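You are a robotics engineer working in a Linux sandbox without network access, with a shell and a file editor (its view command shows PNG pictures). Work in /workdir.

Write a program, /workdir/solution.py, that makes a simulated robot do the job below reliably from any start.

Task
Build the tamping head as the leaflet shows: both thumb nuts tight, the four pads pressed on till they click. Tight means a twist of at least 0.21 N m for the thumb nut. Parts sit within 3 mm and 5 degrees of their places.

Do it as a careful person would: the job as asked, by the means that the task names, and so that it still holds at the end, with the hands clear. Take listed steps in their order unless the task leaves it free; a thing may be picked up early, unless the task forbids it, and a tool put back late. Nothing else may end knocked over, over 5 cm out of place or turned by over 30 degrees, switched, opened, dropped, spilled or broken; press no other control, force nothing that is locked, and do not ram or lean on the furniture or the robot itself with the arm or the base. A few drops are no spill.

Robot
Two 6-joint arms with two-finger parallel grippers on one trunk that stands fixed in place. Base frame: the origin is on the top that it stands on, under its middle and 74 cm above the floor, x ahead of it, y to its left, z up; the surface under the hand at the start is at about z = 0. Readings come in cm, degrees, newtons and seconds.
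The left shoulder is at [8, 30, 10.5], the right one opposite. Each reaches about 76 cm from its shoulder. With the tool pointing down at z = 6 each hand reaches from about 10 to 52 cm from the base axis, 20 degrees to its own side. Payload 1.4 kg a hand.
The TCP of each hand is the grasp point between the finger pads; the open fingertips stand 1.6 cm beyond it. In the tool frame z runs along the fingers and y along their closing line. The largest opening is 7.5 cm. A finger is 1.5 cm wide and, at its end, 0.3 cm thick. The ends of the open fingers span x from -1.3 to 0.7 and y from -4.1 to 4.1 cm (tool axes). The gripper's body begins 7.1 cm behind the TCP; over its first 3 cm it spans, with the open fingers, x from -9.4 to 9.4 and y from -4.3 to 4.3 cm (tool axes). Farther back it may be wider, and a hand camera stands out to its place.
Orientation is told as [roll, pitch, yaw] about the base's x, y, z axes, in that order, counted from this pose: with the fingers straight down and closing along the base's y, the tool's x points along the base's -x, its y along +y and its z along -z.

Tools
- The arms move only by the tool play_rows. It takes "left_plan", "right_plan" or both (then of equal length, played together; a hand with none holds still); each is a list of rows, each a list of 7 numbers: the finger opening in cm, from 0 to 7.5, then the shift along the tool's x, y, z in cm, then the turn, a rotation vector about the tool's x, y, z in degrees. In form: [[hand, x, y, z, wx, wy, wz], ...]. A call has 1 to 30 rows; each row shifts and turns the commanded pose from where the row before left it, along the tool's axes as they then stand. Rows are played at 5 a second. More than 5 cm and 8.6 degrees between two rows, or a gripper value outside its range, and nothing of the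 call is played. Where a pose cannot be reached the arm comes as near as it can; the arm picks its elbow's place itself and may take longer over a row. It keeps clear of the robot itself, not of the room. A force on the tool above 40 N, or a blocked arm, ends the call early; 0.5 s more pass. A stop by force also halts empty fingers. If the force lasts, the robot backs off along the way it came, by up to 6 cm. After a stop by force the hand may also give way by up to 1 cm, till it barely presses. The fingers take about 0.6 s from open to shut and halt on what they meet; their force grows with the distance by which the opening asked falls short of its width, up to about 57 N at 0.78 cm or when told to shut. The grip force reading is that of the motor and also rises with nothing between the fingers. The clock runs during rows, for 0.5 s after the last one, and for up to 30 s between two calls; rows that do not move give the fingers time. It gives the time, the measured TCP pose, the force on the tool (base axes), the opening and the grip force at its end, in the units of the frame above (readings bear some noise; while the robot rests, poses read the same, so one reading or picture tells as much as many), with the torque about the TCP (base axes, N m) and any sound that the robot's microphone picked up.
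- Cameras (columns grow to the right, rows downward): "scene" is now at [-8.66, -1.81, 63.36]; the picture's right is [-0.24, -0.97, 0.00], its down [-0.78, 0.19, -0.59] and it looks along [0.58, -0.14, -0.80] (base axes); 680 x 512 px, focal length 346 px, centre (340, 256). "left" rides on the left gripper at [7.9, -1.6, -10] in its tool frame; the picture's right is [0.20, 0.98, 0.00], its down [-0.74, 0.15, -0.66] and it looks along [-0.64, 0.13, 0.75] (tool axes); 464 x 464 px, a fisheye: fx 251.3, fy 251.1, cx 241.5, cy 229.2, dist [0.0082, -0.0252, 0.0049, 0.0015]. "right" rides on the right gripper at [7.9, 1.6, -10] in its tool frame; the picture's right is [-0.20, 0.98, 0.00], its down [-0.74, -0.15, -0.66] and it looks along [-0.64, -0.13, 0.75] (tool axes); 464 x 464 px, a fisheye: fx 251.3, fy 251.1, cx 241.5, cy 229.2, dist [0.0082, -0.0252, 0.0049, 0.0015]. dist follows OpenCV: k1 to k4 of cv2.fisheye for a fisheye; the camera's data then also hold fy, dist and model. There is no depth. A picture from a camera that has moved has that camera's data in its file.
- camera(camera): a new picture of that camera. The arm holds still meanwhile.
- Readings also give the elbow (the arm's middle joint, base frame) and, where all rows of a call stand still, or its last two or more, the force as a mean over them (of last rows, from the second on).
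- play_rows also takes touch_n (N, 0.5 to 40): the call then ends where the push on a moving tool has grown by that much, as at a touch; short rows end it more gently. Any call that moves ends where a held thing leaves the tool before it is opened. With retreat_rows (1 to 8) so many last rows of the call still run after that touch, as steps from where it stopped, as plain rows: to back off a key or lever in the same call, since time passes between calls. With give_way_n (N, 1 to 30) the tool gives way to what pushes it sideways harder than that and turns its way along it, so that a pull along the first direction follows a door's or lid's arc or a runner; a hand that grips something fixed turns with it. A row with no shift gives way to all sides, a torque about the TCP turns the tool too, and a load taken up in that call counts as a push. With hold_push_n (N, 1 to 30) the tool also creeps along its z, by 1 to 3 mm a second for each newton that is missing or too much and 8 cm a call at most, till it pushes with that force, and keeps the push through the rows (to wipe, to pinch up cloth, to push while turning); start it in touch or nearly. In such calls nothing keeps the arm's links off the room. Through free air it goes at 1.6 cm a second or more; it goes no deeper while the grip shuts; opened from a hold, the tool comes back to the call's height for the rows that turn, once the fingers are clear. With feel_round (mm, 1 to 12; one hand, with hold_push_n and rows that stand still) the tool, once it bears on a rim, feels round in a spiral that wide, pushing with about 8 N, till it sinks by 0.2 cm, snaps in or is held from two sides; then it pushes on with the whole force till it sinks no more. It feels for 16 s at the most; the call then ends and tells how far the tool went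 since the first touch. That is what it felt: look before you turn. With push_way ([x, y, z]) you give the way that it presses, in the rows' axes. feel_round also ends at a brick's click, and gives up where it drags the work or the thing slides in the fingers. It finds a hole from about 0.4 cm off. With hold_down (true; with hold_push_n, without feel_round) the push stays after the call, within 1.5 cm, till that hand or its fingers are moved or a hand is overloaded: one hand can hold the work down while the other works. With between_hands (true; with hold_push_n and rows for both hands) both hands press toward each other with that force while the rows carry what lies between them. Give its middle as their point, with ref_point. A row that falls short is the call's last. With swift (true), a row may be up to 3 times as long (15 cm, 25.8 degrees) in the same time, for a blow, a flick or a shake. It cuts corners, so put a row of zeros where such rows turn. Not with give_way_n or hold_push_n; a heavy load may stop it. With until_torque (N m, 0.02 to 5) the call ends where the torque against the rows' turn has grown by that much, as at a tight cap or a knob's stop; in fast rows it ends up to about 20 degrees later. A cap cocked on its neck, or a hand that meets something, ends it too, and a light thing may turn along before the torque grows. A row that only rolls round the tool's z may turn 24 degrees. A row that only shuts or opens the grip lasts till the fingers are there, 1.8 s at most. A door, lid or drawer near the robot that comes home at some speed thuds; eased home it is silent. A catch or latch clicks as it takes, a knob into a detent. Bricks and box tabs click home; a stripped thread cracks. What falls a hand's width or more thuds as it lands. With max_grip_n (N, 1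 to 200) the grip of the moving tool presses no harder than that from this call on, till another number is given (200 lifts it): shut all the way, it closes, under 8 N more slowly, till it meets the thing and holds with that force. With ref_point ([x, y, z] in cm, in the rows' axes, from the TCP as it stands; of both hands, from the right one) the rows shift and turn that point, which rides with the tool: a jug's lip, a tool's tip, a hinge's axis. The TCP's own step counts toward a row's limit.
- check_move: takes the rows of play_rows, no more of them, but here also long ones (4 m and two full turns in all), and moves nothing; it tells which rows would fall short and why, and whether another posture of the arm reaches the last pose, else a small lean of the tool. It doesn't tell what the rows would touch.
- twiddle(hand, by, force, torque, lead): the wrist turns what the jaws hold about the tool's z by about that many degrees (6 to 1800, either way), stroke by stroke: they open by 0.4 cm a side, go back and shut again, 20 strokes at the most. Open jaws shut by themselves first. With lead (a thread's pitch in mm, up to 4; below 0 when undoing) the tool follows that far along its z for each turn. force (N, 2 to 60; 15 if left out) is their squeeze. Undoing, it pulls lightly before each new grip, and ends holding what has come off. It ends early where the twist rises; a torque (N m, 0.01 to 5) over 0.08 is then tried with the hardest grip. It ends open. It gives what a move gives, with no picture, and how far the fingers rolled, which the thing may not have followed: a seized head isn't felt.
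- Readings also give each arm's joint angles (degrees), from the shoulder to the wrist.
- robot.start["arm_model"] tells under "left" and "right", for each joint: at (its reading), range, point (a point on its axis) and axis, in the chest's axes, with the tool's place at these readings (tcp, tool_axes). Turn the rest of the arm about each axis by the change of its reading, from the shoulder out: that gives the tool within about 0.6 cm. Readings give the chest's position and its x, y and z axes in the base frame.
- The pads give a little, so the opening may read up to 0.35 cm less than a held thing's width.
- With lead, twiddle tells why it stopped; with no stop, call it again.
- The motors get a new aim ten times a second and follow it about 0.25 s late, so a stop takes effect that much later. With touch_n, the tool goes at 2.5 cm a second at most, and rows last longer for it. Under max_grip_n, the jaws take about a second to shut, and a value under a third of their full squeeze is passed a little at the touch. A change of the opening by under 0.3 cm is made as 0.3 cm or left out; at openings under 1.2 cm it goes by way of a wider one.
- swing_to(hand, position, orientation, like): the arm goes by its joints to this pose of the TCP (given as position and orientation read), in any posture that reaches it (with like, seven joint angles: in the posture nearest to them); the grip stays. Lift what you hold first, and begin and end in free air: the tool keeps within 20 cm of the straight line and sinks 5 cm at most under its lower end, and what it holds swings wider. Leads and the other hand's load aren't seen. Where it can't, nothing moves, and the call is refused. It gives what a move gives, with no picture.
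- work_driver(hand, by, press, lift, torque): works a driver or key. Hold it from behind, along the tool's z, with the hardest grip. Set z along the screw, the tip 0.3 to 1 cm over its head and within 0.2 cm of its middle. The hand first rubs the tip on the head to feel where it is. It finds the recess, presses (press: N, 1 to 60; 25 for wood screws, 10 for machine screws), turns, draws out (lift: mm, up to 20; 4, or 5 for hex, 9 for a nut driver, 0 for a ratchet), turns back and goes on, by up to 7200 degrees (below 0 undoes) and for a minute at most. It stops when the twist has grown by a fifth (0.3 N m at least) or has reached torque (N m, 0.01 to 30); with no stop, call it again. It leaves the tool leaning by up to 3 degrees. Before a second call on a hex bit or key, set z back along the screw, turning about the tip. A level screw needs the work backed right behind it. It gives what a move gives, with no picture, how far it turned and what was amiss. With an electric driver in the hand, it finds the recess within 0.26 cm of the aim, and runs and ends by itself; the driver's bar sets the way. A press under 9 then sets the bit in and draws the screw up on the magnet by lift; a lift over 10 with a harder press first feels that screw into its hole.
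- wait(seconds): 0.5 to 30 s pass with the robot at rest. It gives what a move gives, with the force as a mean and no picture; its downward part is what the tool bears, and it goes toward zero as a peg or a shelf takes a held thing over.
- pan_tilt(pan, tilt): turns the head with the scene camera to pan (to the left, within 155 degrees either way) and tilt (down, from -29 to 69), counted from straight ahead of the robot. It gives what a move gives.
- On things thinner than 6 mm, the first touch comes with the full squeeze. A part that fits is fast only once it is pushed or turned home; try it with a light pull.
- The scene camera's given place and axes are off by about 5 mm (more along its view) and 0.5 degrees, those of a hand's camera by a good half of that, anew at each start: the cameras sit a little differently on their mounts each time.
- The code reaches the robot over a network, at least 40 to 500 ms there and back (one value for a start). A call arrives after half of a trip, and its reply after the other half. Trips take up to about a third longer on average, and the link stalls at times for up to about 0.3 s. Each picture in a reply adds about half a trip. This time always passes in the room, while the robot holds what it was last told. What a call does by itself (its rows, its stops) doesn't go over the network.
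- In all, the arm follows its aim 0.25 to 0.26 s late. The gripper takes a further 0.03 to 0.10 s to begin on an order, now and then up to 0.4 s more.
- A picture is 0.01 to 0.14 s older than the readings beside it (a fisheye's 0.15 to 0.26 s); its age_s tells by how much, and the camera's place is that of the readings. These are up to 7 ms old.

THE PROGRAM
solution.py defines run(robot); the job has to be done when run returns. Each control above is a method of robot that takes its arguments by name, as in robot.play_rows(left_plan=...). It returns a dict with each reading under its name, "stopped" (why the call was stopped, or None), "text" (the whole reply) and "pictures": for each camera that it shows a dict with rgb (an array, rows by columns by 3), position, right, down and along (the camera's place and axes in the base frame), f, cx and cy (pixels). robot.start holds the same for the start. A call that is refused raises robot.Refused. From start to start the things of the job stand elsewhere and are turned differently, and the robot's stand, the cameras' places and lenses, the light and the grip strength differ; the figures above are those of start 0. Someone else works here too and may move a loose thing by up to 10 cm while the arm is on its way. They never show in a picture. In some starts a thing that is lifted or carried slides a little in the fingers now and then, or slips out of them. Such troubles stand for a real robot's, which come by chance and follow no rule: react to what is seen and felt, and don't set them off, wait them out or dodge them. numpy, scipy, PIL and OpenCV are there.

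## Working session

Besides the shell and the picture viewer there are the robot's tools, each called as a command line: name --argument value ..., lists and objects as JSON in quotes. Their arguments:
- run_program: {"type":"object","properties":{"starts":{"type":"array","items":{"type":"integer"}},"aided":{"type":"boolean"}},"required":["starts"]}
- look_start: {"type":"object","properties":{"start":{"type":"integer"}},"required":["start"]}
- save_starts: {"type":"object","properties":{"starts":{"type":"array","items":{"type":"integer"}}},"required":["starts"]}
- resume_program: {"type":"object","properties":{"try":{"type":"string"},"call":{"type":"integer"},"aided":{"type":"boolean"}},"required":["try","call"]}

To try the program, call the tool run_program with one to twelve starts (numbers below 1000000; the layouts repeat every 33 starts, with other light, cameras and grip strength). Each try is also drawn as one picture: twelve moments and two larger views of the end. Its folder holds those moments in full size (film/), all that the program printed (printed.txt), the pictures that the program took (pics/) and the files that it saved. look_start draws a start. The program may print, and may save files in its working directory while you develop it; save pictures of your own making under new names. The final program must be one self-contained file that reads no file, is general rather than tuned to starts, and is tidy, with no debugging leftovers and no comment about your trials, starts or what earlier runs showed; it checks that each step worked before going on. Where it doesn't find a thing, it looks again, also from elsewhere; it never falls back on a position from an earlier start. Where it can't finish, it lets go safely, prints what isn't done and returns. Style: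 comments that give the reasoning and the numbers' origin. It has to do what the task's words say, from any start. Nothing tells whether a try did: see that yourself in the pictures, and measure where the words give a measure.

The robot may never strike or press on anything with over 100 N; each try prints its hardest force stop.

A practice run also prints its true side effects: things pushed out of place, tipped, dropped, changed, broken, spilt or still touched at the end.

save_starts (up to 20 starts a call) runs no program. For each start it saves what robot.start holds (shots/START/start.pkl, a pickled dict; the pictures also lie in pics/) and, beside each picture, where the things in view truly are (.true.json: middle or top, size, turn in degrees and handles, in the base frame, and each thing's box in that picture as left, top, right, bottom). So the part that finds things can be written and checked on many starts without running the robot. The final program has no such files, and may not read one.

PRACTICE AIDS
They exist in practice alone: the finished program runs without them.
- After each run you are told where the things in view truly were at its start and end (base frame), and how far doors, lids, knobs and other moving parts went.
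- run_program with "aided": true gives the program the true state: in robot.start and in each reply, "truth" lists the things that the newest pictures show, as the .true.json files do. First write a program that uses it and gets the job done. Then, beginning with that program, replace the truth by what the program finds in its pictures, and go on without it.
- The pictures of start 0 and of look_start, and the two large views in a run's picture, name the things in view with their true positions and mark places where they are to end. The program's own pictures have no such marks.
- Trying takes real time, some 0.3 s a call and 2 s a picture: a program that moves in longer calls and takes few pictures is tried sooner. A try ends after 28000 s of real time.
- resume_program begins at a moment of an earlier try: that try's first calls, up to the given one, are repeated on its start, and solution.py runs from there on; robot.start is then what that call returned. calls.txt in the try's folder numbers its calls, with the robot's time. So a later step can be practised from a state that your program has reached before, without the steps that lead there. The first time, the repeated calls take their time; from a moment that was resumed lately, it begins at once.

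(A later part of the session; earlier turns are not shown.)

```bash
cd /workdir && cat src/3b_spot.py src/7_plan.py src/8_bench.py
```

```text
# ---------------------------------------------------------------------------- spotting things

CELL = 0.5  # cm; the grid of places that are tried


def hues(image):
    """How much each pixel is of each hue, from 0 to 1. The mat's sheen adds white that changes
    with the way of looking, so the hues are told by differences between the channels."""
    red, green, blue = cv2.split(cv2.GaussianBlur(image, (0, 0), 0.6))

    def all_of(*margins):
        return np.clip(np.minimum.reduce(margins) / 8 + 0.5, 0, 1)

    return {'mat': all_of(green - red - 7, green - 1.08 * red, green - blue + 5, 165 - green),
            'blue': all_of(blue - green - 6, blue - red - 20, blue - 2 * red + 10),
            'brass': all_of(green - blue - 22, green - 1.4 * blue, red - green + 2, 1.45 * green - red),
            'red': all_of(red - green - 6, red - 1.15 * green),
            'light': all_of(red - 95, red - 0.86 * green, blue - 0.72 * red),
            'paper': all_of(red - 85, red - 0.92 * green, 1.6 * blue - red),
            'print': np.clip((cv2.blur(green, (9, 9)) - green) / 10, 0, 1),
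            'white': all_of(red - 150, red - 0.9 * green, blue - 0.8 * red),
            'black': all_of(52 - green, 56 - blue, red + blue - 2 * green + 12),
            'card': all_of(red - 1.06 * green, red - blue - 25, red - 1.3 * blue)}


def patch(half_x, half_y, z, y=0.0):
    return box(np.arange(-half_x, half_x + 0.01, CELL), np.arange(-half_y, half_y + 0.01, CELL) + y, [z])


def disc(radius, z, hole=0.0):
    points = patch(5, 5, z)
    return points[(length(points[:, :2]) <= radius) & (length(points[:, :2]) >= hole)]


def ends(x, half_y, z):
    return box((-x - CELL, -x, x, x + CELL), np.arange(-half_y, half_y + 0.01, CELL), [z])


def sides(half_x, y, z):
    return box(np.arange(-half_x, half_x + 0.01, CELL), (-y, y), [z])


# What tells a thing: a hue, level points in its frame, and the share of them that has that hue.
# The mat all round tells the parts from their drawings on the leaflet and from the robot.
CUES = {
    LEAFLET: [('paper', patch(20, 0, 1, 0.5), 0.9), ('paper', patch(20, 0, 12, 6.6), 0.6),
              ('paper', patch(20, 0, 22, 12.5), 0.6), ('print', patch(19, 4, 8, 4.3), 0.12),
              ('mat', patch(21, 0, 0, -1), 0.75), ('mat', ends(22.5, 1.5, 1) + Y, 0.7)],
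    CARTON: [('card', patch(7.5, 5, 8), 0.9)],
    MANIFOLD: [('light', patch(15, 2.5, DECK), 0.9), ('mat', sides(15, 5, 1.5), 0.7), ('mat', ends(17, 2, 1.5), 0.6)],
    PLATE: [('black', sides(15, 1.5, 1.2), 0.9), ('mat', sides(15, 3.5, 0.6), 0.8), ('mat', ends(16.5, 1.5, 0.6), 0.7),
            ('brass', np.vstack([disc(1.05, 1.2, 0.6) + (x, 0, 0) for x in PORTS]), 0.3)],
    HOLDER: [('black', patch(9, 1.5, 1.6), 0.9), ('mat', sides(9, 3.5, 0.8), 0.8), ('mat', ends(10.5, 1.5, 0.8), 0.8)],
    PAD: [('white', disc(1.8, 2.5), 0.95), ('mat', disc(3.4, 1.8, 2.8), 0.75)],
    BARREL: [('blue', disc(1.5, 0.7), 0.7), ('blue', disc(1.5, 4.5), 0.7), ('mat', disc(3.1, 0, 2.5), 0.55),
             ('mat', disc(3.1, 5, 2.5), 0.4)],
    NUT: [('brass', disc(1.3, 1.6, 0.4), 0.8), ('mat', disc(2.8, 1.2, 2.2), 0.75)],
    ROD: [('red', disc(1.5, 0.7, 0.9), 0.2), ('light', disc(1.1, 1.5), 0.45), ('mat', disc(2.8, 0.8, 2.2), 0.7),
          ('light', disc(0.6, 7.5), 0.4)],
}


def spot(view, kinds, middle, reach):
    """Things of these kinds within reach of a place, each with a score of up to about 1, the best first."""
    steps = np.arange(-reach, reach, CELL)
    grid = np.stack(np.meshgrid(middle[0] + steps, middle[1] + steps, 0, indexing='ij'), -1)[:, :, 0]
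    shades, found = hues(view.image), []
    rows, columns = view.image.shape[:2]
    coarse = np.stack(np.meshgrid(np.arange(1.5, columns, 4), np.arange(1.5, rows, 4)), -1)
    covered = hidden(view.blockers, view.eye, view.on_level(coarse.reshape(-1, 2), 0)).reshape(coarse.shape[:2])
    covered = cv2.resize(covered.astype(np.uint8), (columns, rows), interpolation=cv2.INTER_NEAREST) > 0
    for hue, shade in shades.items():  # what is hidden may well be mat, and counts half for the rest
        shade[covered] = 1 if hue == 'mat' else shade[covered] / 2

    def from_above(hue, z):
        pixels = view.pixels(grid + (0, 0, z)).astype(np.float32)
        return cv2.remap(shades[hue], pixels[..., 0], pixels[..., 1], cv2.INTER_LINEAR)

    for kind in kinds:
        maps = [from_above(hue, points[0, 2]) for hue, points, _ in CUES[kind]]
        yaws = np.arange(0, kind.symmetry, 4) if kind.symmetry else [0]
        scores = np.ones((len(yaws), len(steps), len(steps)), np.float32)
        for score, yaw in zip(scores, yaws):
            for shade, (_, points, share) in zip(maps, CUES[kind]):
                cells = np.round(points @ turns(Z, yaw).T / CELL).astype(int)[:, :2]
                half = abs(cells).max(0)
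                kernel = np.zeros(2 * half + 1, np.float32)
                np.add.at(kernel, tuple((cells + half).T), 1 / len(cells) / share)
                met = cv2.filter2D(shade, -1, kernel, borderType=cv2.BORDER_CONSTANT)
                score *= np.interp(met, (0.4, 1, 1.5), (0, 1, 1.05))
        best = scores.max(0)
        for i, j in np.argwhere((best > 0.3) & (best == cv2.dilate(best, np.ones((9, 9))))):
            found.append((best[i, j], Thing(kind, pose((0, 0, yaws[scores[:, i, j].argmax()]), grid[i, j]))))
    return sorted(found, key=lambda entry: -entry[0])


def clash(one, other):
    """Whether two things stand in each other's place."""
    if one.kind is other.kind and length(one.place - other.place) < 3.5:  # parts stand 5 cm apart or more
        return True
    return any(solid.distance(b.place + Z / 2) < 1 for a, b in ((one, other), (other, one)) for solid in a.solids())


# ---------------------------------------------------------------------------- planning

# The camera mast stands on a round foot at the origin and leans back to the head; these are the
# sizes by which the robot keeps clear of it. Each arm has a base plate.
MAST = [Solid(drum(5.3, 0, 6.2, -0.15)), Solid(box((-2.9, 2.9), (-2.1, 2.1), (0, 10.3))),
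        Solid(np.vstack([drum(2.05, 9, 10, -0.1), drum(2.05, 51, 52, -14.8)]))]
ROBOT = MAST + [Solid(drum(9, 50, 72, -15))] + [Solid(box((3, 10.6), (19.4 * s, 40.6 * s), (0, 0.6))) for s in (1, -1)]
TUCKED = np.array([0, -60, 122, 76, 90, 0.0])  # the hand drawn in over its shoulder
STOWED = np.array([0, -25, 55, 70, 90, 0.0])  # the hand as high as the head, so that it hides nothing of the mat
RAISED = np.array([0, -12, 78, 70, 90, 0.0])  # the hand about 30 cm ahead of its shoulder and as high
ROOMY = 4.0  # cm; more clearance than this is not told apart
LEANS = np.array([*range(-40, 51, 10), 55, 60, 64, 67, 70])


def clearance(balls, solids, floor=0.0):
    """For each posture, the least gap from its balls to the solids and to a floor."""
    centres, radii = balls
    gaps = np.minimum(centres[..., 2] - radii - floor, ROOMY)
    radii = np.broadcast_to(radii, centres.shape[:-1])
    lowest, highest = centres - radii[..., None] - ROOMY, centres + radii[..., None] + ROOMY
    least, most = lowest.reshape(-1, 3).min(0), highest.reshape(-1, 3).max(0)
    for solid in solids:
        low, high = solid.corners.min(0), solid.corners.max(0)
        if (most > low).all() and (least < high).all():
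            near = ((highest > low) & (lowest < high)).all(-1)
            gaps[near] = np.minimum(gaps[near], solid.distance(centres[near]) - radii[near])
    return gaps.min(-1)


def room(arm, joints, balls, solids, floor, opening=WIDE_OPEN):
    """The clearance of an arm, also that of its hand and load from its own foot and upper arm."""
    centres, radii = balls
    gaps = clearance(balls, solids, floor)
    shoulder, elbow = np.moveaxis(arm.linkage.hinges(joints)[0][..., None, 1:3, :], -2, 0)
    for start, end, radius in (arm.stated.points[0] * (1, 1, 0), shoulder, 5.5), (shoulder, elbow, 4.5):
        span, offsets = end - start, centres[..., :-ARM_BALLS, :] - start
        share = np.clip((offsets * span).sum(-1) / (span * span).sum(-1), 0, 1)
        gaps = np.minimum(gaps, (length(offsets - share[..., None] * span) - radius - radii[:-ARM_BALLS]).min(-1))
    # The robot judges its distance from the mast by the command, which may lead the joints by 0.5 cm.
    close = clearance(balls, MAST, -9) < ROOMY
    if close.any():
        reading = joints[close] - arm.error(joints[close])
        commanded = clearance(arm.balls(reading + arm.trail(reading, 0), opening, stated=True), MAST, -9) - 0.5
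        gaps = np.array(gaps)
        gaps[close] = np.minimum(gaps[close], np.where(commanded < ROOMY - 1, commanded, ROOMY))
    return gaps


def foot(arm):
    return Solid(drum(6.0, 0, 16) + arm.stated.points[0] * (1, 1, 0))


def arm_solids(arm, joints):
    """An arm in a posture, as an obstacle for the other one."""
    centres, radii = arm.balls(joints, WIDE_OPEN, arm.held)
    corners = centres[:, None] + radii[:, None, None] * np.vstack([np.eye(3), -np.eye(3)]) * 1.2
    upper = np.vstack([corners[-ARM_BALLS:-6].reshape(-1, 3), foot(arm).corners[12:]])
    return [Solid(piece.reshape(-1, 3)) for piece in (corners[:-ARM_BALLS], corners[-7:], upper)] + [foot(arm)]


def spins(kind):
    """The turns about the upright that leave a part as it is."""
    return pose(turns(Z, np.arange(0, 360, kind.symmetry or 10)))


def grips(kind):
    """Tool poses in a part's frame, by lean and by yaw. The hand may lean about the line along
    which its fingers close: their faces stay upright, and it reaches farther and higher.
    A steep lean brings the camera down among the things on the mat, unless the part is taken near its top."""
    leans = np.radians(LEANS)
    heights = np.maximum(np.minimum(4.2 + 8.4 * np.sin(leans) - 11.8 * np.cos(leans), kind.top - 0.25), kind.grip)
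    return spins(kind) @ (pose(turns(Y, -LEANS) @ DOWN, np.outer(heights, Z)) @ shift(*-PINCH))[:, None]


def effort(arm, tools, lift, opening, solids, guided=True, lenient=False):
    """How awkward each tool pose is, along with the one a lift above it; infinite where it won't do.
    A guided part has to move straight up and down. A plan keeps a reserve for how a part will lie
    in the hand; the move itself is judged leniently."""
    lifted = arm.linkage.solve(shift(z=lift) @ tools) if guided else arm.linkage.above(tools, lift)
    joints = np.stack([arm.linkage.solve(tools), lifted])
    leeway = arm.linkage.leeway(joints - arm.errors[:6]).min(0)
    gaps = np.full(leeway.shape, -np.inf)
    reached = leeway > (1.5 if lenient else 5 if guided else 3)
    if reached.any():
        balls = arm.balls(joints[:, reached], opening)
        floor = np.where(balls[1] < 1.5, -1.2, -0.3)  # the fingertips may come down to the mat
        gaps[reached] = room(arm, joints[:, reached], balls, solids, floor, opening).min(0)
    cost = (np.maximum(16 - leeway, 0) / 8) ** 2 + (np.maximum(1.3 - gaps, 0) / 0.5) ** 2
    cost += np.nan_to_num((joints[0, ..., 5] / 150) ** 2 + ((joints[0, ..., 4] - 90) / 60) ** 2)
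    return np.where(gaps > (-0.2 if lenient else 0.15), cost, np.inf)


def off_axis(cameras, points):
    """For each camera pose, how many degrees off its axis the outermost of some points lies."""
    return np.degrees(np.arccos(unit(carry(inv(cameras), points))[..., 2])).max(-1)


def overlook(arm, tool, solids):
    """A posture about straight above a tool pose, with the hand and its load over all loose parts, and
    with the mat under that pose well within the picture."""
    changes = box(range(-44, 1, 2), range(-15, 31, 5), range(-25, 46, 5))
    joints = arm.linkage.solve(tool) + np.insert(changes, [0, 3, 3], 0, 1)
    balls, tools = arm.balls(joints, WIDE_OPEN, arm.held), arm.linkage.place(joints)
    cost = length(tools[:, :3, 3] - tool[:3, 3] - 8 * Z) + length(to_step(inv(tool) @ tools)[:, 3:]) / 8
    cost += np.maximum(off_axis(tools @ arm.mount, [tool[:3, 3] * (1, 1, 0)]) - 33, 0) / 2
    cost += 4 * np.maximum(2.5 - room(arm, joints, balls, solids, 7.5), 0)
    return joints[np.argmin(cost + 9 * np.maximum(4 - arm.linkage.leeway(joints), 0))]


def route(arm, goal, solids):
    """Postures that lead to a goal posture with room to spare, and high over the parts on a long way."""
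    start = arm.joints

    def lifted(joints):
        return [joints] + [joints + (hub - joints) * share * (PITCH if share < 1 else [0, 1, 1, 1, 1, 1])
                           for hub in (RAISED, TUCKED) for share in (0.25, 0.5, 0.75, 1)]

    def duration(stops):
        return abs(np.diff(stops, axis=0) * (1.5, 1.5, 1, 0.7, 0.5, 0.4)).max(1).sum()

    def judge(stops):
        """By how much a way is roomier than wanted, whether it will do at a pinch, and its postures."""
        path = np.vstack([np.linspace(a, b, int(duration([a, b]) / 3) + 2)[1:] for a, b in zip(stops, stops[1:])
                          if duration([a, b]) > 0] or [goal[None]])
        postures = np.vstack([start, path])
        centres, radii = arm.balls(postures, arm.opening, arm.held)
        gaps = room(arm, postures, (centres, radii), solids, -3, arm.opening)
        heights = (centres[..., 2] - radii).min(1)
        # Near its ends the way may be as tight and as low as they are.
        ways = [length(centres[:, 0] - centres[end, 0]) for end in (0, -1)]
        wanted = np.minimum.reduce([gaps[0] + 0.25 * ways[0], gaps[-1] + 0.25 * ways[1], 0 * gaps + 3.2])
        high = np.minimum.reduce([heights[0] + 0.4 * ways[0] - 1.5, heights[-1] + 0.4 * ways[1] - 1.5, 0 * gaps + 11])
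        least = np.minimum.reduce([gaps[0] + 0.06 * ways[0], gaps[-1] + 0.06 * ways[1], 0 * gaps + 1.2]) - 0.2
        will_do = (gaps > least).all() and heights.min() > min(*heights[[0, -1]], 3) - 0.3
        return will_do, min((gaps - wanted).min() + 0.2, (heights - high).min()), path

    best, draws = (False, -np.inf), np.random.default_rng(0)
    tries = [np.array([start, up, down, goal]) for up in lifted(start) for down in lifted(goal)]
    for stops in sorted(tries, key=duration):
        best = max(best, (*judge(stops), stops), key=lambda entry: entry[:2])
        if best[0] and best[1] >= 0:
            return best[2]
    # A tight corner: the best way so far gets a further stop near each end, and its stops are shifted at random.
    stops = np.insert(best[3], [1, 3], 0.7 * best[3][[0, 3]] + 0.3 * best[3][[1, 2]], 0)
    best = (*best[:3], stops)
    for number in range(400):
        stops = best[3].copy()
        stops[draws.integers(1, 5)] += draws.normal(0, (1, 1, 1.5, 1.5, 1.5, 2)) * draws.choice([1.5, 4, 10])
        stops[1:-1] = np.clip(stops[1:-1], arm.linkage.low + (5, 15, 20, 5, 30, 6), arm.linkage.high - (5, 5, 25, 5, 30, 6))
        best = max(best, (*judge(stops), stops), key=lambda entry: entry[:2])
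        if best[0] and (best[1] >= 0 or number > 100):
            return best[2]
    raise Trouble(f'there is no clear way for the {arm.side} arm')


def lookouts(arm, points, solids, count, distances):
    """Postures, unlike each other, from which the hand's camera sees all the points, with ample room."""
    draws = np.random.default_rng(0).uniform(-1, 1, (6000, 6))
    joints = (0, 25, 70, 55, 90, 0) + draws * (25, 50, 55, 28, 35, 105)
    joints[:, 0] += arm.linkage.swivel_to(points.mean(0))
    cameras = arm.linkage.place(joints) @ arm.mount
    off, away = off_axis(cameras, points), length(cameras[:, :3, 3] - points.mean(0))
    steep = (cameras[:, 2, 3] - points[:, 2].mean()) / away
    cost = np.maximum(off - 38, 0) / 3 + abs(away - np.clip(away, *distances)) / 4 + np.maximum(0.6 - steep, 0) * 12
    order = [i for i in np.argsort(cost)[:600] if off[i] < 50]
    balls = arm.balls(joints[order], WIDE_OPEN)
    order = np.array(order, int)[(room(arm, joints[order], balls, solids, 8) >= ROOMY) & (arm.linkage.leeway(joints[order]) > 4)]
    if not len(order):
        return []
    joints, cost = joints[order], cost[order]
    chosen = [np.argmin(cost + off[order] / 20)]
    while len(chosen) < min(count, len(joints)):
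        apart = length((joints[:, None] - joints[chosen]) * (1, 1.5, 1.5, 1.5, 1.2, 0.6)).min(1)
        chosen.append(np.argmax(apart - 20 * cost))
    return joints[chosen]


# ---------------------------------------------------------------------------- the bench

PARTS = {BARREL: 4, ROD: 4, PLATE: 1, NUT: 2, PAD: 4}
FURNITURE = {LEAFLET: 1, CARTON: 3, HOLDER: 1}
# How far the arms are swung outward (at first they are only drawn up), and the head's pans and tilts.
SURVEY = [(None, [(0, 50), (-45, 60), (45, 60)]), (-20, [(-80, 60), (80, 60)]), (40, [(-30, 45), (30, 45)])]
NOOKS = [(42, 45, 0), (15, 48, 0), (-2, 12, 0), (50, 14, 0), (24, 14, 0)]  # where a hand looks, on its own side
SURE = 0.8  # a thing in plain sight scores about 1, and look-alikes stay under this


def standing(thing, doubt):
    """The covariance of a thing that stands flat on the mat."""
    return deviations(doubt, doubt, 0.06, 0.1, 0.1, 2.5 * doubt if thing.kind.symmetry else 0.01)


def upright(frame, z=None):
    return pose((0, 0, heading(frame[:3, 0])), (*frame[:2, 3], frame[2, 3] if z is None else z))


def stock(sightings, wanted, least, known):
    """The likeliest things among sightings from several views, each at the mean of its places."""
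    things = []
    for score, thing in sorted(sightings, key=lambda sighting: -sighting[0]):
        if score < least or sum(other.kind is thing.kind for other in things) >= wanted.get(thing.kind, 0):
            continue
        twins = [other.place for other_score, other in sightings
                 if other.kind is thing.kind and other_score > 0.9 * score and length(other.place - thing.place) < 3]
        thing = Thing(thing.kind, pose(thing.frame[:3, :3], np.mean(twins, 0)))
        if not any(clash(thing, other) for other in things + known):
            things.append(thing)
    return things


class Bench:
    """What stands where, and how the arms get about between it."""

    def __init__(self, robot):
        self.robot = robot
        self.arms = [SeeingArm(robot, side) for side in ('left', 'right')]
        self.furniture = []
        self.loose = []  # parts on the mat
        self.fitted = []  # parts on the manifold, in its frame
        self.stood = []  # places where parts have been taken from the mat
        self.mislaid = False  # whether a part has gone from where it was known to be

    def other(self, arm):
        return self.arms[arm is self.arms[0]]

    def ready_arms(self):
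        return [arm for arm in self.arms if arm.calibrated]

    def parts(self, kind):
        return [thing for thing in self.loose if thing.kind is kind]

    def work(self):
        return [Thing(MANIFOLD, np.eye(4))] + self.fitted

    def work_solids(self, arm, *without):
        work = [] if arm.manifold is None else self.work()
        return [solid for thing in work if thing not in without for solid in thing.solids(arm.manifold)]

    def loose_solids(self, *without):
        return [solid for thing in self.loose if thing not in without for solid in thing.solids()]

    def fixtures(self, arm, *without):
        """All that is in an arm's way, but for the moving links of the other one."""
        return (self.loose_solids(*without) + self.work_solids(arm, *without) + ROBOT + [foot(self.other(arm))]
                + [solid for thing in self.furniture for solid in thing.solids()])

    def obstacles(self, arm):
        other = self.other(arm)
        return self.fixtures(arm) + arm_solids(other, other.joints)

    # ---- getting about

    def travel(self, arm, goal):
        if not arm.follow(route(arm, goal, self.obstacles(arm))):
            raise Trouble(f'the {arm.side} arm was stopped on its way')

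    def park(self, arm, outward=15, solids=()):
        """Stows an arm, swung about so far outward as the room allows."""
        shoulder = arm.linkage.points[0]
        postures = np.tile(STOWED, (25, 1))
        postures[:, 0] = arm.joints[0]
        if outward is not None:
            postures[:, 0] = arm.linkage.swivel_to(shoulder + turns(Z, np.sign(shoulder[1]) * outward) @ X)
        aside = np.arange(-12, 13) * 7.5
        postures[:, 0] += aside
        gaps = clearance(arm.balls(postures, WIDE_OPEN, arm.held), self.obstacles(arm) + list(solids))
        goal = postures[np.argmax(gaps - abs(aside) / 100)]
        if abs(goal - arm.joints).max() > 6:
            self.travel(arm, goal)

    def make_room(self, arm, joints):
        """Parks the other arm where it leaves room for a posture of this one."""
        self.park(self.other(arm), solids=arm_solids(arm, joints))

    # ---- looking from the head

    def lacking(self):
        """How many parts of each kind are neither fitted nor in a hand."""
        placed = self.fitted + [arm.held for arm in self.arms if arm.held]
        return {kind: count - sum(thing.kind is kind for thing in placed) for kind, count in PARTS.items()}

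    def unfound(self):
        return [kind for kind, count in self.lacking().items() if count > len(self.parts(kind))]

    def head_view(self, pan, tilt):
        self.robot.pan_tilt(pan=pan, tilt=tilt)
        view = View(self.robot.camera(camera='scene')['pictures']['scene'])
        view.blockers = MAST
        return view

    def survey(self):
        """Finds the loose parts, and the first time all else. Where one is missed, the arms may have hidden it."""
        first, sightings, self.mislaid = self.arms[0].manifold is None, [], False
        kinds = [kind for kind, count in self.lacking().items() if count] + ([MANIFOLD, *FURNITURE] if first else [])
        for outward, looks in SURVEY:
            for arm in self.arms:
                self.park(arm, outward)
            for pan, tilt in looks:
                view = self.head_view(pan, tilt)
                view.blockers = MAST + ([] if first else self.work_solids(self.arms[0]))
                sightings += spot(view, kinds, (35, 0), 65)
            if first:  # the leaflet faces the robot from beyond the parts
                sightings = [(score, thing) for score, thing in sightings
                             if thing.kind is not LEAFLET or inv(thing.frame)[1, 3] < -25]
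                self.furniture = stock(sightings, FURNITURE, 0.6, [])
                for manifold in stock(sightings, {MANIFOLD: 1}, SURE, []):
                    for arm in self.arms:
                        arm.manifold = manifold.frame
            if self.arms[0].manifold is not None:
                known = self.furniture + [Thing(MANIFOLD, self.arms[0].manifold)]
                self.loose = stock(sightings, self.lacking(), SURE if looks is not SURVEY[-1][1] else 0.4, known)
                print('survey', outward, [k.name for k in self.unfound()], [(t.kind.name, *t.place[:2].round().tolist()) for t in self.furniture])  #DBG
                if not self.unfound() and any(thing.kind is LEAFLET for thing in self.furniture):
                    return
        if self.arms[0].manifold is None:
            raise Trouble('the manifold is nowhere to be seen')

    def find_manifold(self):
        """Someone may have moved it by up to 10 cm. Both arms then have to look at it anew."""
        for arm in self.arms:
            self.park(arm)
        was = self.arms[0].manifold
        view = self.head_view(float(heading(was[:3, 3] + 15 * X)), 52)
        fits = [view.find(was, joint_outline(self.work()), deviations(distance, distance, 0.4, 0.5, 0.5, 2 * distance))
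                for distance in (1.5, 4.5)]
        best = max(fits, key=lambda fit: fit.share)
        print('find manifold', to_step(inv(was) @ best.frame), best.share)  #DBG
        for arm in self.arms:
            arm.calibrated = False
            if best.good(0.4):
                arm.manifold = upright(best.frame, 0)

    # ---- looking from a hand

    def calibrate(self, arm):
        """Shows the manifold to the hand's camera from unlike postures, to learn the arm's errors."""
        arm.loosen(1.0, 1.8)
        arm.opening = WIDE_OPEN
        ends = carry(arm.manifold, box((-15.5, 15.5), [0], [DECK]))
        self.park(self.other(arm))
        fingers, seen = False, 0
        for joints in lookouts(arm, ends, self.obstacles(arm), 7, (15, 28)):
            self.travel(arm, joints)
            view = arm.look()
            fingers = fingers or arm.sight_fingers(view)
            seen += self.sight_work(arm, view) is not None
        arm.calibrated = fingers and seen >= 4
        print('calibrated', arm.side, fingers, seen, arm.errors[:6], to_step(arm.manifold))  #DBG

    def sight_work(self, arm, view):
        view.blockers = arm.in_the_way() + self.loose_solids() + (arm.held.solids(arm.tool) if arm.held else [])
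        return arm.sight_manifold(view, joint_outline(self.work()))

    def refine(self, arm, view, thing, doubt):
        """Finds just where a part stands on the mat. Tells whether it is there, or None if out of sight."""
        view.blockers = (arm.in_the_way() + self.loose_solids(thing) + self.work_solids(arm) + MAST
                         + (arm.held.solids(arm.tool) if arm.held else []))
        if len(view.visible(thing.frame, thing.kind.outline)) < 22:
            return None
        fit = arm.sight(view, thing.frame, thing.kind.outline, standing(thing, doubt))
        if fit.good():
            thing.frame, thing.doubt = upright(fit.frame), 0.4
        return fit.good()

    def look_around(self, arm, place):
        """Brings the parts around a place up to date, as someone may have moved one. Returns those
        that should be in sight and are not."""
        view = arm.look()
        for thing in self.furniture:
            if thing.kind.outline and thing.solids()[0].distance(place) < 10:
                self.refine(arm, view, thing, thing.doubt)
        around = sorted((thing for thing in self.loose if length((thing.place - place)[:2]) < 15),
                        key=lambda thing: length(thing.place - place))
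        gone = [thing for thing in around if self.refine(arm, view, thing, thing.doubt) is False]
        kinds = {thing.kind for thing in gone} | set(self.unfound())
        view.blockers = arm.in_the_way() + self.work_solids(arm) + MAST
        for score, seen in spot(view, kinds, place, 32) if kinds else []:
            known = [thing for thing in self.loose if thing not in gone] + self.furniture + [Thing(MANIFOLD, arm.manifold)]
            if score < 0.5 or any(clash(seen, thing) for thing in known) or not self.refine(arm, view, seen, 0.5):
                continue
            was = [thing for thing in gone if thing.kind is seen.kind]
            if was:
                thing = min(was, key=lambda thing: length(thing.place - seen.place))
                print('moved', thing.kind.name, thing.place, seen.place)  #DBG
                thing.frame = seen.frame
                gone.remove(thing)
            elif seen.kind in self.unfound():
                self.loose.append(seen)
        return gone

    def visit(self, arm, place):
        """Looks around a place from on high. Parts that are missed there are struck off."""
        for joints in lookouts(arm, place + 9 * circle(4), self.obstacles(arm), 1, (20, 30)):
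            self.travel(arm, joints)
            for thing in self.look_around(arm, place):
                self.loose.remove(thing)
                self.mislaid = True
        self.park(arm)

    def search(self, kind):
        """Looks for a part from the head, and failing that from the hands."""
        self.survey()
        for nook, arm in itertools.product(NOOKS, self.arms):
            if self.parts(kind):
                return
            self.visit(arm, np.array(nook) * (1, np.sign(arm.stated.points[0][1]), 1))
        if not self.parts(kind):
            raise Trouble(f'no {kind.name} is to be seen')
```

```bash
cd /workdir && cat src/8b_handling.py
```

```text
# ---------------------------------------------------------------------------- handling a part

SOCKET = 1.0  # how deep a pad sits on its rod
# How high over its seat a part first meets what it goes onto.
ENTRY = {BARREL: SPIGOT_TOP - DECK, ROD: BARREL_TOP - SPIGOT_TOP, PLATE: ROD_TOP - BARREL_TOP,
         NUT: STUD_TOP - PLATE_TOP, PAD: SOCKET}
HOVER = 1.6  # cm over the entry at which a part arrives; a long move ends within 1 cm
LIFT = 3.5  # cm over a grasp at which the open fingertips are clear of the part
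GRIP = 50  # N
RELAY = 5.0  # the effort that setting a part down and taking it anew counts for
LEAN_COST = np.where((LEANS < -30) | (LEANS > 40), np.inf, ((LEANS - 10) / 20) ** 2)  # the camera sees a seat best at 10


def wide(kind):
    return min(kind.width + 2.6, WIDE_OPEN)


def narrow(kind):
    return kind.width + 1.5


def likeliest(misses):
    """Where to try next, given the offsets that did not go in. The pictures are good to some 0.15 cm,
    and the tightest fit, that of the plate, takes 0.13 cm."""
    steps = np.arange(-0.6, 0.61, 0.03)
    offsets = box(steps, steps, [0])
    chance = np.exp(-0.5 * (length(offsets) / 0.16) ** 2)
    for miss in misses:
        chance *= 1 - 0.9 * np.exp(-(length(offsets - miss) / 0.15) ** 4)
    return offsets[cv2.GaussianBlur(chance.reshape(len(steps), -1), (0, 0), 2.5).argmax()]


class Handling(Bench):
    """Takes parts, carries them and puts them down."""

    def __init__(self, robot):
        super().__init__(robot)
        self.setbacks = []  # arm, lean and place of each try that failed
        self.attempt = None  # the same for the try that is under way

    # ---- choosing

    def wariness(self, arm, place):
        """By lean, what failed tries at a place add to the effort."""
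        return sum((1.0 + 4 * (np.arange(len(LEANS)) == lean) for who, lean, where in self.setbacks
                    if who is arm and length(where - place) < 2.5), np.zeros(len(LEANS)))

    def picking(self, arm, part):
        """By lean and yaw, the effort of taking a part off the mat or putting it there."""
        costs = effort(arm, part.frame @ grips(part.kind), LIFT, narrow(part.kind), self.fixtures(arm, part), guided=False)
        return costs + self.wariness(arm, part.place)[:, None]

    def placing(self, arm, kind, seat):
        """By lean, the effort of putting a part on a seat. It may lie a few degrees off in the hand."""
        frame = arm.manifold @ seat
        costs = effort(arm, frame @ grips(kind), ENTRY[kind] + HOVER, narrow(kind), self.fixtures(arm))
        return costs.min(1) + LEAN_COST + self.wariness(arm, frame[:3, 3])

    def spots(self, kind, count):
        """Free places for a part. What lies between the robot, the manifold and the parts is surely bench."""
        arm = self.arms[0]
        corners = np.vstack([solid.corners for solid in ROBOT[-2:] + MAST[:1] + self.work_solids(arm)] + self.stood)
        bench = Solid(np.vstack([corners * (1, 1, 0) + z * Z for z in (-9, 9)]))
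        places = box(range(8, 50, 2), range(-40, 41, 2), [0])
        frames = pose(turns(Z, np.arange(0, max(kind.symmetry, 1), 15)), places[:, None]).reshape(-1, 4, 4)
        balls = carry(frames, kind.balls[:, :3]), kind.balls[:, 3]
        gaps = clearance(balls, self.fixtures(arm) + [foot(arm)], -9)
        frames = frames[(gaps > min(3.5, 0.8 * gaps.max())) & (bench.distance(balls[0]).max(1) < 3)]
        return [Thing(kind, frame) for frame in np.random.default_rng(0).permutation(frames)[:count]]

    def cheapest(self, parts, targets):
        """The easiest move of one of the parts: its effort, the arm, the part, the lean and the target.
        Each target comes with an arm and that arm's efforts there, by lean."""
        picks = {arm: np.array([self.picking(arm, part).min(1) for part in parts]) for arm in self.ready_arms()}
        moves = [(np.inf,)]
        for arm, there, target in targets if parts else []:
            costs = picks[arm] + there + 0.3 * (abs(arm.joints - STOWED)[1:].max() < 6)
            part, lean = np.unravel_index(np.argmin(costs), costs.shape)
            moves.append((costs[part, lean], arm, parts[part], lean, target))
        return min(moves, key=lambda move: move[0])

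    def onward(self, kind, seats):
        """The easiest move to a seat, or else to a spot on the mat from which the part can go on with
        the other arm or another lean."""
        targets = [(arm, self.placing(arm, kind, seat), seat) for arm in self.ready_arms() for seat in seats]
        move, relays = self.cheapest(self.parts(kind), targets), []
        if move[0] <= RELAY + 1:
            return move
        for spot in self.spots(kind, 100):
            there = {arm: self.picking(arm, spot).min(1) for arm in self.ready_arms()}
            rest = min((there[arm] + costs).min() for arm, costs, _ in targets)
            relays += [(arm, costs + rest + RELAY, spot) for arm, costs in there.items()]
        return self.cheapest(self.parts(kind), targets + relays)

    def clearing(self, kind):
        """The easiest move that takes another part out of the way to one of this kind."""
        moves = [(np.inf,)]
        for arm, part in itertools.product(self.ready_arms(), self.parts(kind)):
            tools = (part.frame @ grips(kind)).reshape(-1, 4, 4)
            costs = effort(arm, tools, LIFT, narrow(kind), self.fixtures(arm, *self.loose), guided=False)
            others = [thing for thing in self.loose if thing is not part]
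            if others and costs.min() < np.inf == self.picking(arm, part).min():
                balls = arm.balls(arm.linkage.solve(tools[np.argmin(costs)]), narrow(kind))
                nearest = min(others, key=lambda thing: clearance(balls, thing.solids(), -9))
                spots = [spot for spot in self.spots(nearest.kind, 60) if length(spot.place - part.place) > 22]
                moves.append(self.cheapest([nearest], [(mover, self.picking(mover, spot).min(1), spot)
                                                       for mover in self.ready_arms() for spot in spots]))
        return min(moves, key=lambda move: move[0])

    def plan(self, kind, seats):
        """The next move: an arm, a loose part, a lean, and a seat or a spot on the mat."""
        cost, *move = self.onward(kind, seats)
        if cost == np.inf:  # from the head, a far part may seem 2 cm off
            for part in self.parts(kind):
                self.visit(min(self.ready_arms(), key=lambda arm: length(arm.stated.points[0] - part.place)), part.place)
            cost, *move = self.onward(kind, seats)
        if cost == np.inf:
            cost, *move = self.clearing(kind)
        if cost == np.inf:
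            self.mislaid = True
            raise Trouble(f'no arm can get a {kind.name} to its place')
        print('plan', move[1].kind.name, '%.1f' % cost, move[0].side, move[1].place[:2], LEANS[move[2]], move[3].place if isinstance(move[3], Thing) else move[3][0, 3])  #DBG
        return move

    def easiest(self, arm, costs, tools):
        """Of tool poses with their efforts, the number of the best one that is not far to turn to."""
        if costs.min() == np.inf:
            raise Trouble(f'the {arm.side} hand cannot get there')
        return np.argmin(costs + np.nan_to_num(abs(arm.linkage.solve(tools)[:, 5] - arm.joints[5])) / 400)

    # ---- taking

    def track(self, arm, part, tool):
        """Looks at a part from above a tool pose, to see that it is still about there."""
        place = part.place
        self.travel(arm, overlook(arm, tool, self.obstacles(arm)))
        if part in self.look_around(arm, place):
            self.loose.remove(part)
            self.mislaid = True
            raise Trouble(f'a {part.kind.name} is not where it was')
        if length(part.place - place) > 4:
            raise Trouble(f'a {part.kind.name} has been moved')

    def opening_for(self, arm, kind, joints, *without):
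        """The fingers open wide for a part, unless its neighbours are close."""
        gap = room(arm, joints, arm.balls(joints, wide(kind)), self.fixtures(arm, *without), -9, wide(kind))
        return wide(kind) if gap.min() > 0.7 else narrow(kind)

    def pick(self, arm, part, lean):
        kind = part.kind
        self.attempt = arm, lean, part.place

        def best_grip():
            choice = grips(kind)[lean]
            return choice[self.easiest(arm, self.picking(arm, part)[lean], part.frame @ choice)]

        tool = part.frame @ best_grip()
        self.make_room(arm, arm.linkage.solve(tool))
        arm.opening = wide(kind)
        self.track(arm, part, tool)
        grip = best_grip()
        arm.anchor()
        postures = np.array([arm.linkage.solve(part.frame @ grip), arm.linkage.above(part.frame @ grip, LIFT)])
        arm.opening = self.opening_for(arm, kind, postures, part)
        self.travel(arm, postures[1])
        span = 10.0 if kind.symmetry else 0.0
        for doubt, within in (part.doubt, 0.3), (0.15, 0.1):
            if not self.refine(arm, arm.look(), part, doubt):
                self.rise(arm, 2.5)
                self.track(arm, part, tool)
                raise Trouble(f'a {kind.name} is not between the fingers')
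            arm.settle(part.frame @ grip, PINCH, 1.0, within, span)
        height = carry(part.frame @ grip, PINCH)[2]
        for _ in range(3):
            arm.lower(PINCH, height)
            if abs(carry(arm.tool, PINCH)[2] - height) < 0.17:
                break
        arm.set_opening(0, max_grip_n=GRIP)
        if not kind.fills(arm.gap):
            raise Trouble(f'the fingers did not close on a {kind.name}')
        self.loose.remove(part)
        self.stood.append(part.place)
        # The fingers square the part up, save along their faces.
        step = to_step(inv(arm.tool) @ part.frame @ grip)
        arm.held = Thing(kind, to_pose(step * (1, 0, 1, 0, 1, 0)) @ inv(grip))
        print('  picked', step, arm.gap, self.robot.n)  #DBG
        self.sight_held(arm, arm.look())
        self.rise(arm, LIFT)
        self.check_hold(arm)

    def check_hold(self, arm):
        if not arm.held.kind.fills(arm.gap):
            raise Trouble(f'a {arm.held.kind.name} has slipped out of the hand')

    def sight_held(self, arm, view):
        """Finds how the part lies in the hand. It can only slide and turn along the fingers' faces."""
        self.check_hold(arm)
        held = arm.held
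        view.blockers = arm.in_the_way() + self.work_solids(arm) + self.loose_solids()
        closing = np.outer(*[held.frame[1, :3]] * 2)
        lever = np.eye(6)
        lever[:3, 3:] = np.radians(np.cross(np.eye(3), carry(inv(held.frame), PINCH)))
        for slide, turn in (0.2, 2.0), (0.6, 8.0):
            spread = np.zeros((6, 6))
            spread[:3, :3] = 0.04 ** 2 * closing + slide ** 2 * (np.eye(3) - closing)
            spread[3:, 3:] = turn ** 2 * closing + 0.4 ** 2 * (np.eye(3) - closing)
            fit = arm.sight(view, arm.tool @ held.frame, held.kind.outline, lever @ spread @ lever.T, in_hand=True)
            print('  held', to_step(inv(arm.tool @ held.frame) @ fit.frame), '%.2f %d' % (fit.share, fit.count))  #DBG
            if fit.good():
                held.frame = inv(arm.tool) @ fit.frame
                return True
        return False

    def rise(self, arm, height):
        """Lifts the hand straight up, or by the shoulder where that is out of reach."""
        try:
            arm.glide(shift(z=height) @ arm.tool)
        except Trouble:
            arm.lower(PINCH, carry(arm.tool, PINCH)[2] + height)

    # ---- putting

    def aim(self, arm):
        """Looks at the part in the hand and at the manifold. Returns the manifold's pose."""
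        view = arm.look()
        self.sight_held(arm, view)
        old = arm.manifold  #DBG
        seen = self.sight_work(arm, view)
        print('  work', None if seen is None else to_step(inv(old) @ seen), '%.2f %d' % (view.rec['fits'][-1]['share'], view.rec['fits'][-1]['count']))  #DBG
        return seen

    def bring(self, arm, seat):
        """Carries the held part over a seat. Returns the seat, turned as suits the arm."""
        kind, lift = arm.held.kind, ENTRY[arm.held.kind] + HOVER
        seats = seat @ spins(kind)
        tools = arm.manifold @ seats @ inv(arm.held.frame)
        best = self.easiest(arm, effort(arm, tools, lift, narrow(kind), self.fixtures(arm), lenient=True), tools)
        # The plate would hide the rods, so it first stops beside them, on the side away from the camera.
        for aside in (5, 2.5, 0) if kind is PLATE else (0,):
            joints = arm.linkage.solve(shift(z=lift) @ tools[best] @ shift(y=-aside * np.sign(arm.mount[1, 3])))
            if arm.linkage.leeway(joints - arm.errors[:6]) > 1.5:
                break
        self.make_room(arm, joints)
        self.travel(arm, joints)
        return seats[best]

    def height(self, arm, goal):
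        return (arm.tool @ arm.held.frame)[2, 3] - goal[2, 3]

    def enter(self, arm, seat, misses):
        """Tries to get the held part started on its seat. Returns its goal as found, or None. Barrels and rods
        stand loose and tip at a push from the side, so it only dips straight down, and lifts to try again."""
        held, entry = arm.held, ENTRY[arm.held.kind]
        span = 7.0 if held.kind.symmetry else 0.0
        seen = self.aim(arm)
        if seen is None:
            self.find_manifold()
            raise Trouble('the manifold is not where it was')
        arm.settle(shift(z=entry) @ seen @ seat @ inv(held.frame), held.place, 0.8, 0.3, span)
        again = None if held.kind is PLATE else self.aim(arm)  # the plate now hides the manifold
        goal = (seen if again is None else again) @ seat
        for _ in range(6):
            offset = likeliest(misses)
            arm.settle(shift(*offset + entry * Z) @ goal @ inv(held.frame), held.place, 0.8, 0.07, span)
            for depth in 0.9, 1.3, 1.8:  # on, if it was friction that stopped the shoulder, or a chamfer
                arm.lower(held.place, goal[2, 3] + entry - depth, free=False)
                sunk = entry - self.height(arm, goal)
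                if sunk > 0.5 or (sunk < 0.22 and arm.pressing() > 0.5):
                    break
            self.check_hold(arm)
            landed = (carry(arm.tool, held.place) - goal[:3, 3]) * (1, 1, 0)
            print('  dip', offset[:2], landed[:2], 'z %.2f press %.2f' % (self.height(arm, goal) - entry, arm.pressing()), to_step(inv(goal) @ arm.tool @ held.frame)[3:], self.robot.n)  #DBG
            misses.append(offset)
            if sunk > 0.45:
                # The plate may have dragged the rods aside, or they may have led it.
                return shift(*((landed + offset) / 2 if held.kind is PLATE else landed)) @ goal
            arm.lower(held.place, goal[2, 3] + entry + 0.9)
        return None

    def sink(self, arm, goal):
        """Lowers the held part onto its goal in short steps, so that a jam meets little force.
        Tells whether it got there."""
        stalls = 0
        while (before := self.height(arm, goal)) > 0.15 and stalls < 2:
            arm.glide(shift(z=max(before - 1.2, -0.35)) @ goal @ inv(arm.held.frame), 0.4, free=False)
            stalls = stalls + 1 if self.height(arm, goal) > before - 0.2 else 0
            print('  sink', to_step(inv(goal) @ arm.tool @ arm.held.frame))  #DBG
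        return self.height(arm, goal) < 0.45

    def let_go(self, arm):
        kind = arm.held.kind
        arm.relax()
        arm.set_opening(self.opening_for(arm, kind, arm.joints[None]))
        arm.held = None
        self.rise(arm, LIFT)

    def set_down(self, arm, spot):
        """Stands the held part on a free spot of the mat."""
        kind = spot.kind
        frames = spot.frame @ spins(kind)
        tools = frames @ inv(arm.held.frame)
        best = self.easiest(arm, effort(arm, tools, LIFT, narrow(kind), self.fixtures(arm), False, True), tools)
        self.make_room(arm, arm.linkage.solve(tools[best]))
        self.travel(arm, overlook(arm, tools[best], self.obstacles(arm)))
        self.look_around(arm, spot.place)
        if clearance((carry(spot.frame, kind.balls[:, :3]), kind.balls[:, 3]), self.loose_solids(), -9) < 1.5:
            raise Trouble('a spot on the mat is no longer free')
        self.travel(arm, arm.linkage.above(tools[best], LIFT))
        self.sight_held(arm, arm.look())
        arm.glide(shift(z=1.3) @ frames[best] @ inv(arm.held.frame), 0.5)
        while (before := self.height(arm, frames[best])) > -1.2:  # down till the mat bears it
            arm.glide(shift(z=before - 0.8) @ frames[best] @ inv(arm.held.frame), 0.4, free=False)
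            print('  down', to_step(inv(frames[best]) @ arm.tool @ arm.held.frame), arm.pressing())  #DBG
            if self.height(arm, frames[best]) > before - 0.25:
                break
        part = Thing(kind, upright(arm.tool @ arm.held.frame, 0), 0.5)
        self.let_go(arm)
        self.loose.append(part)
```

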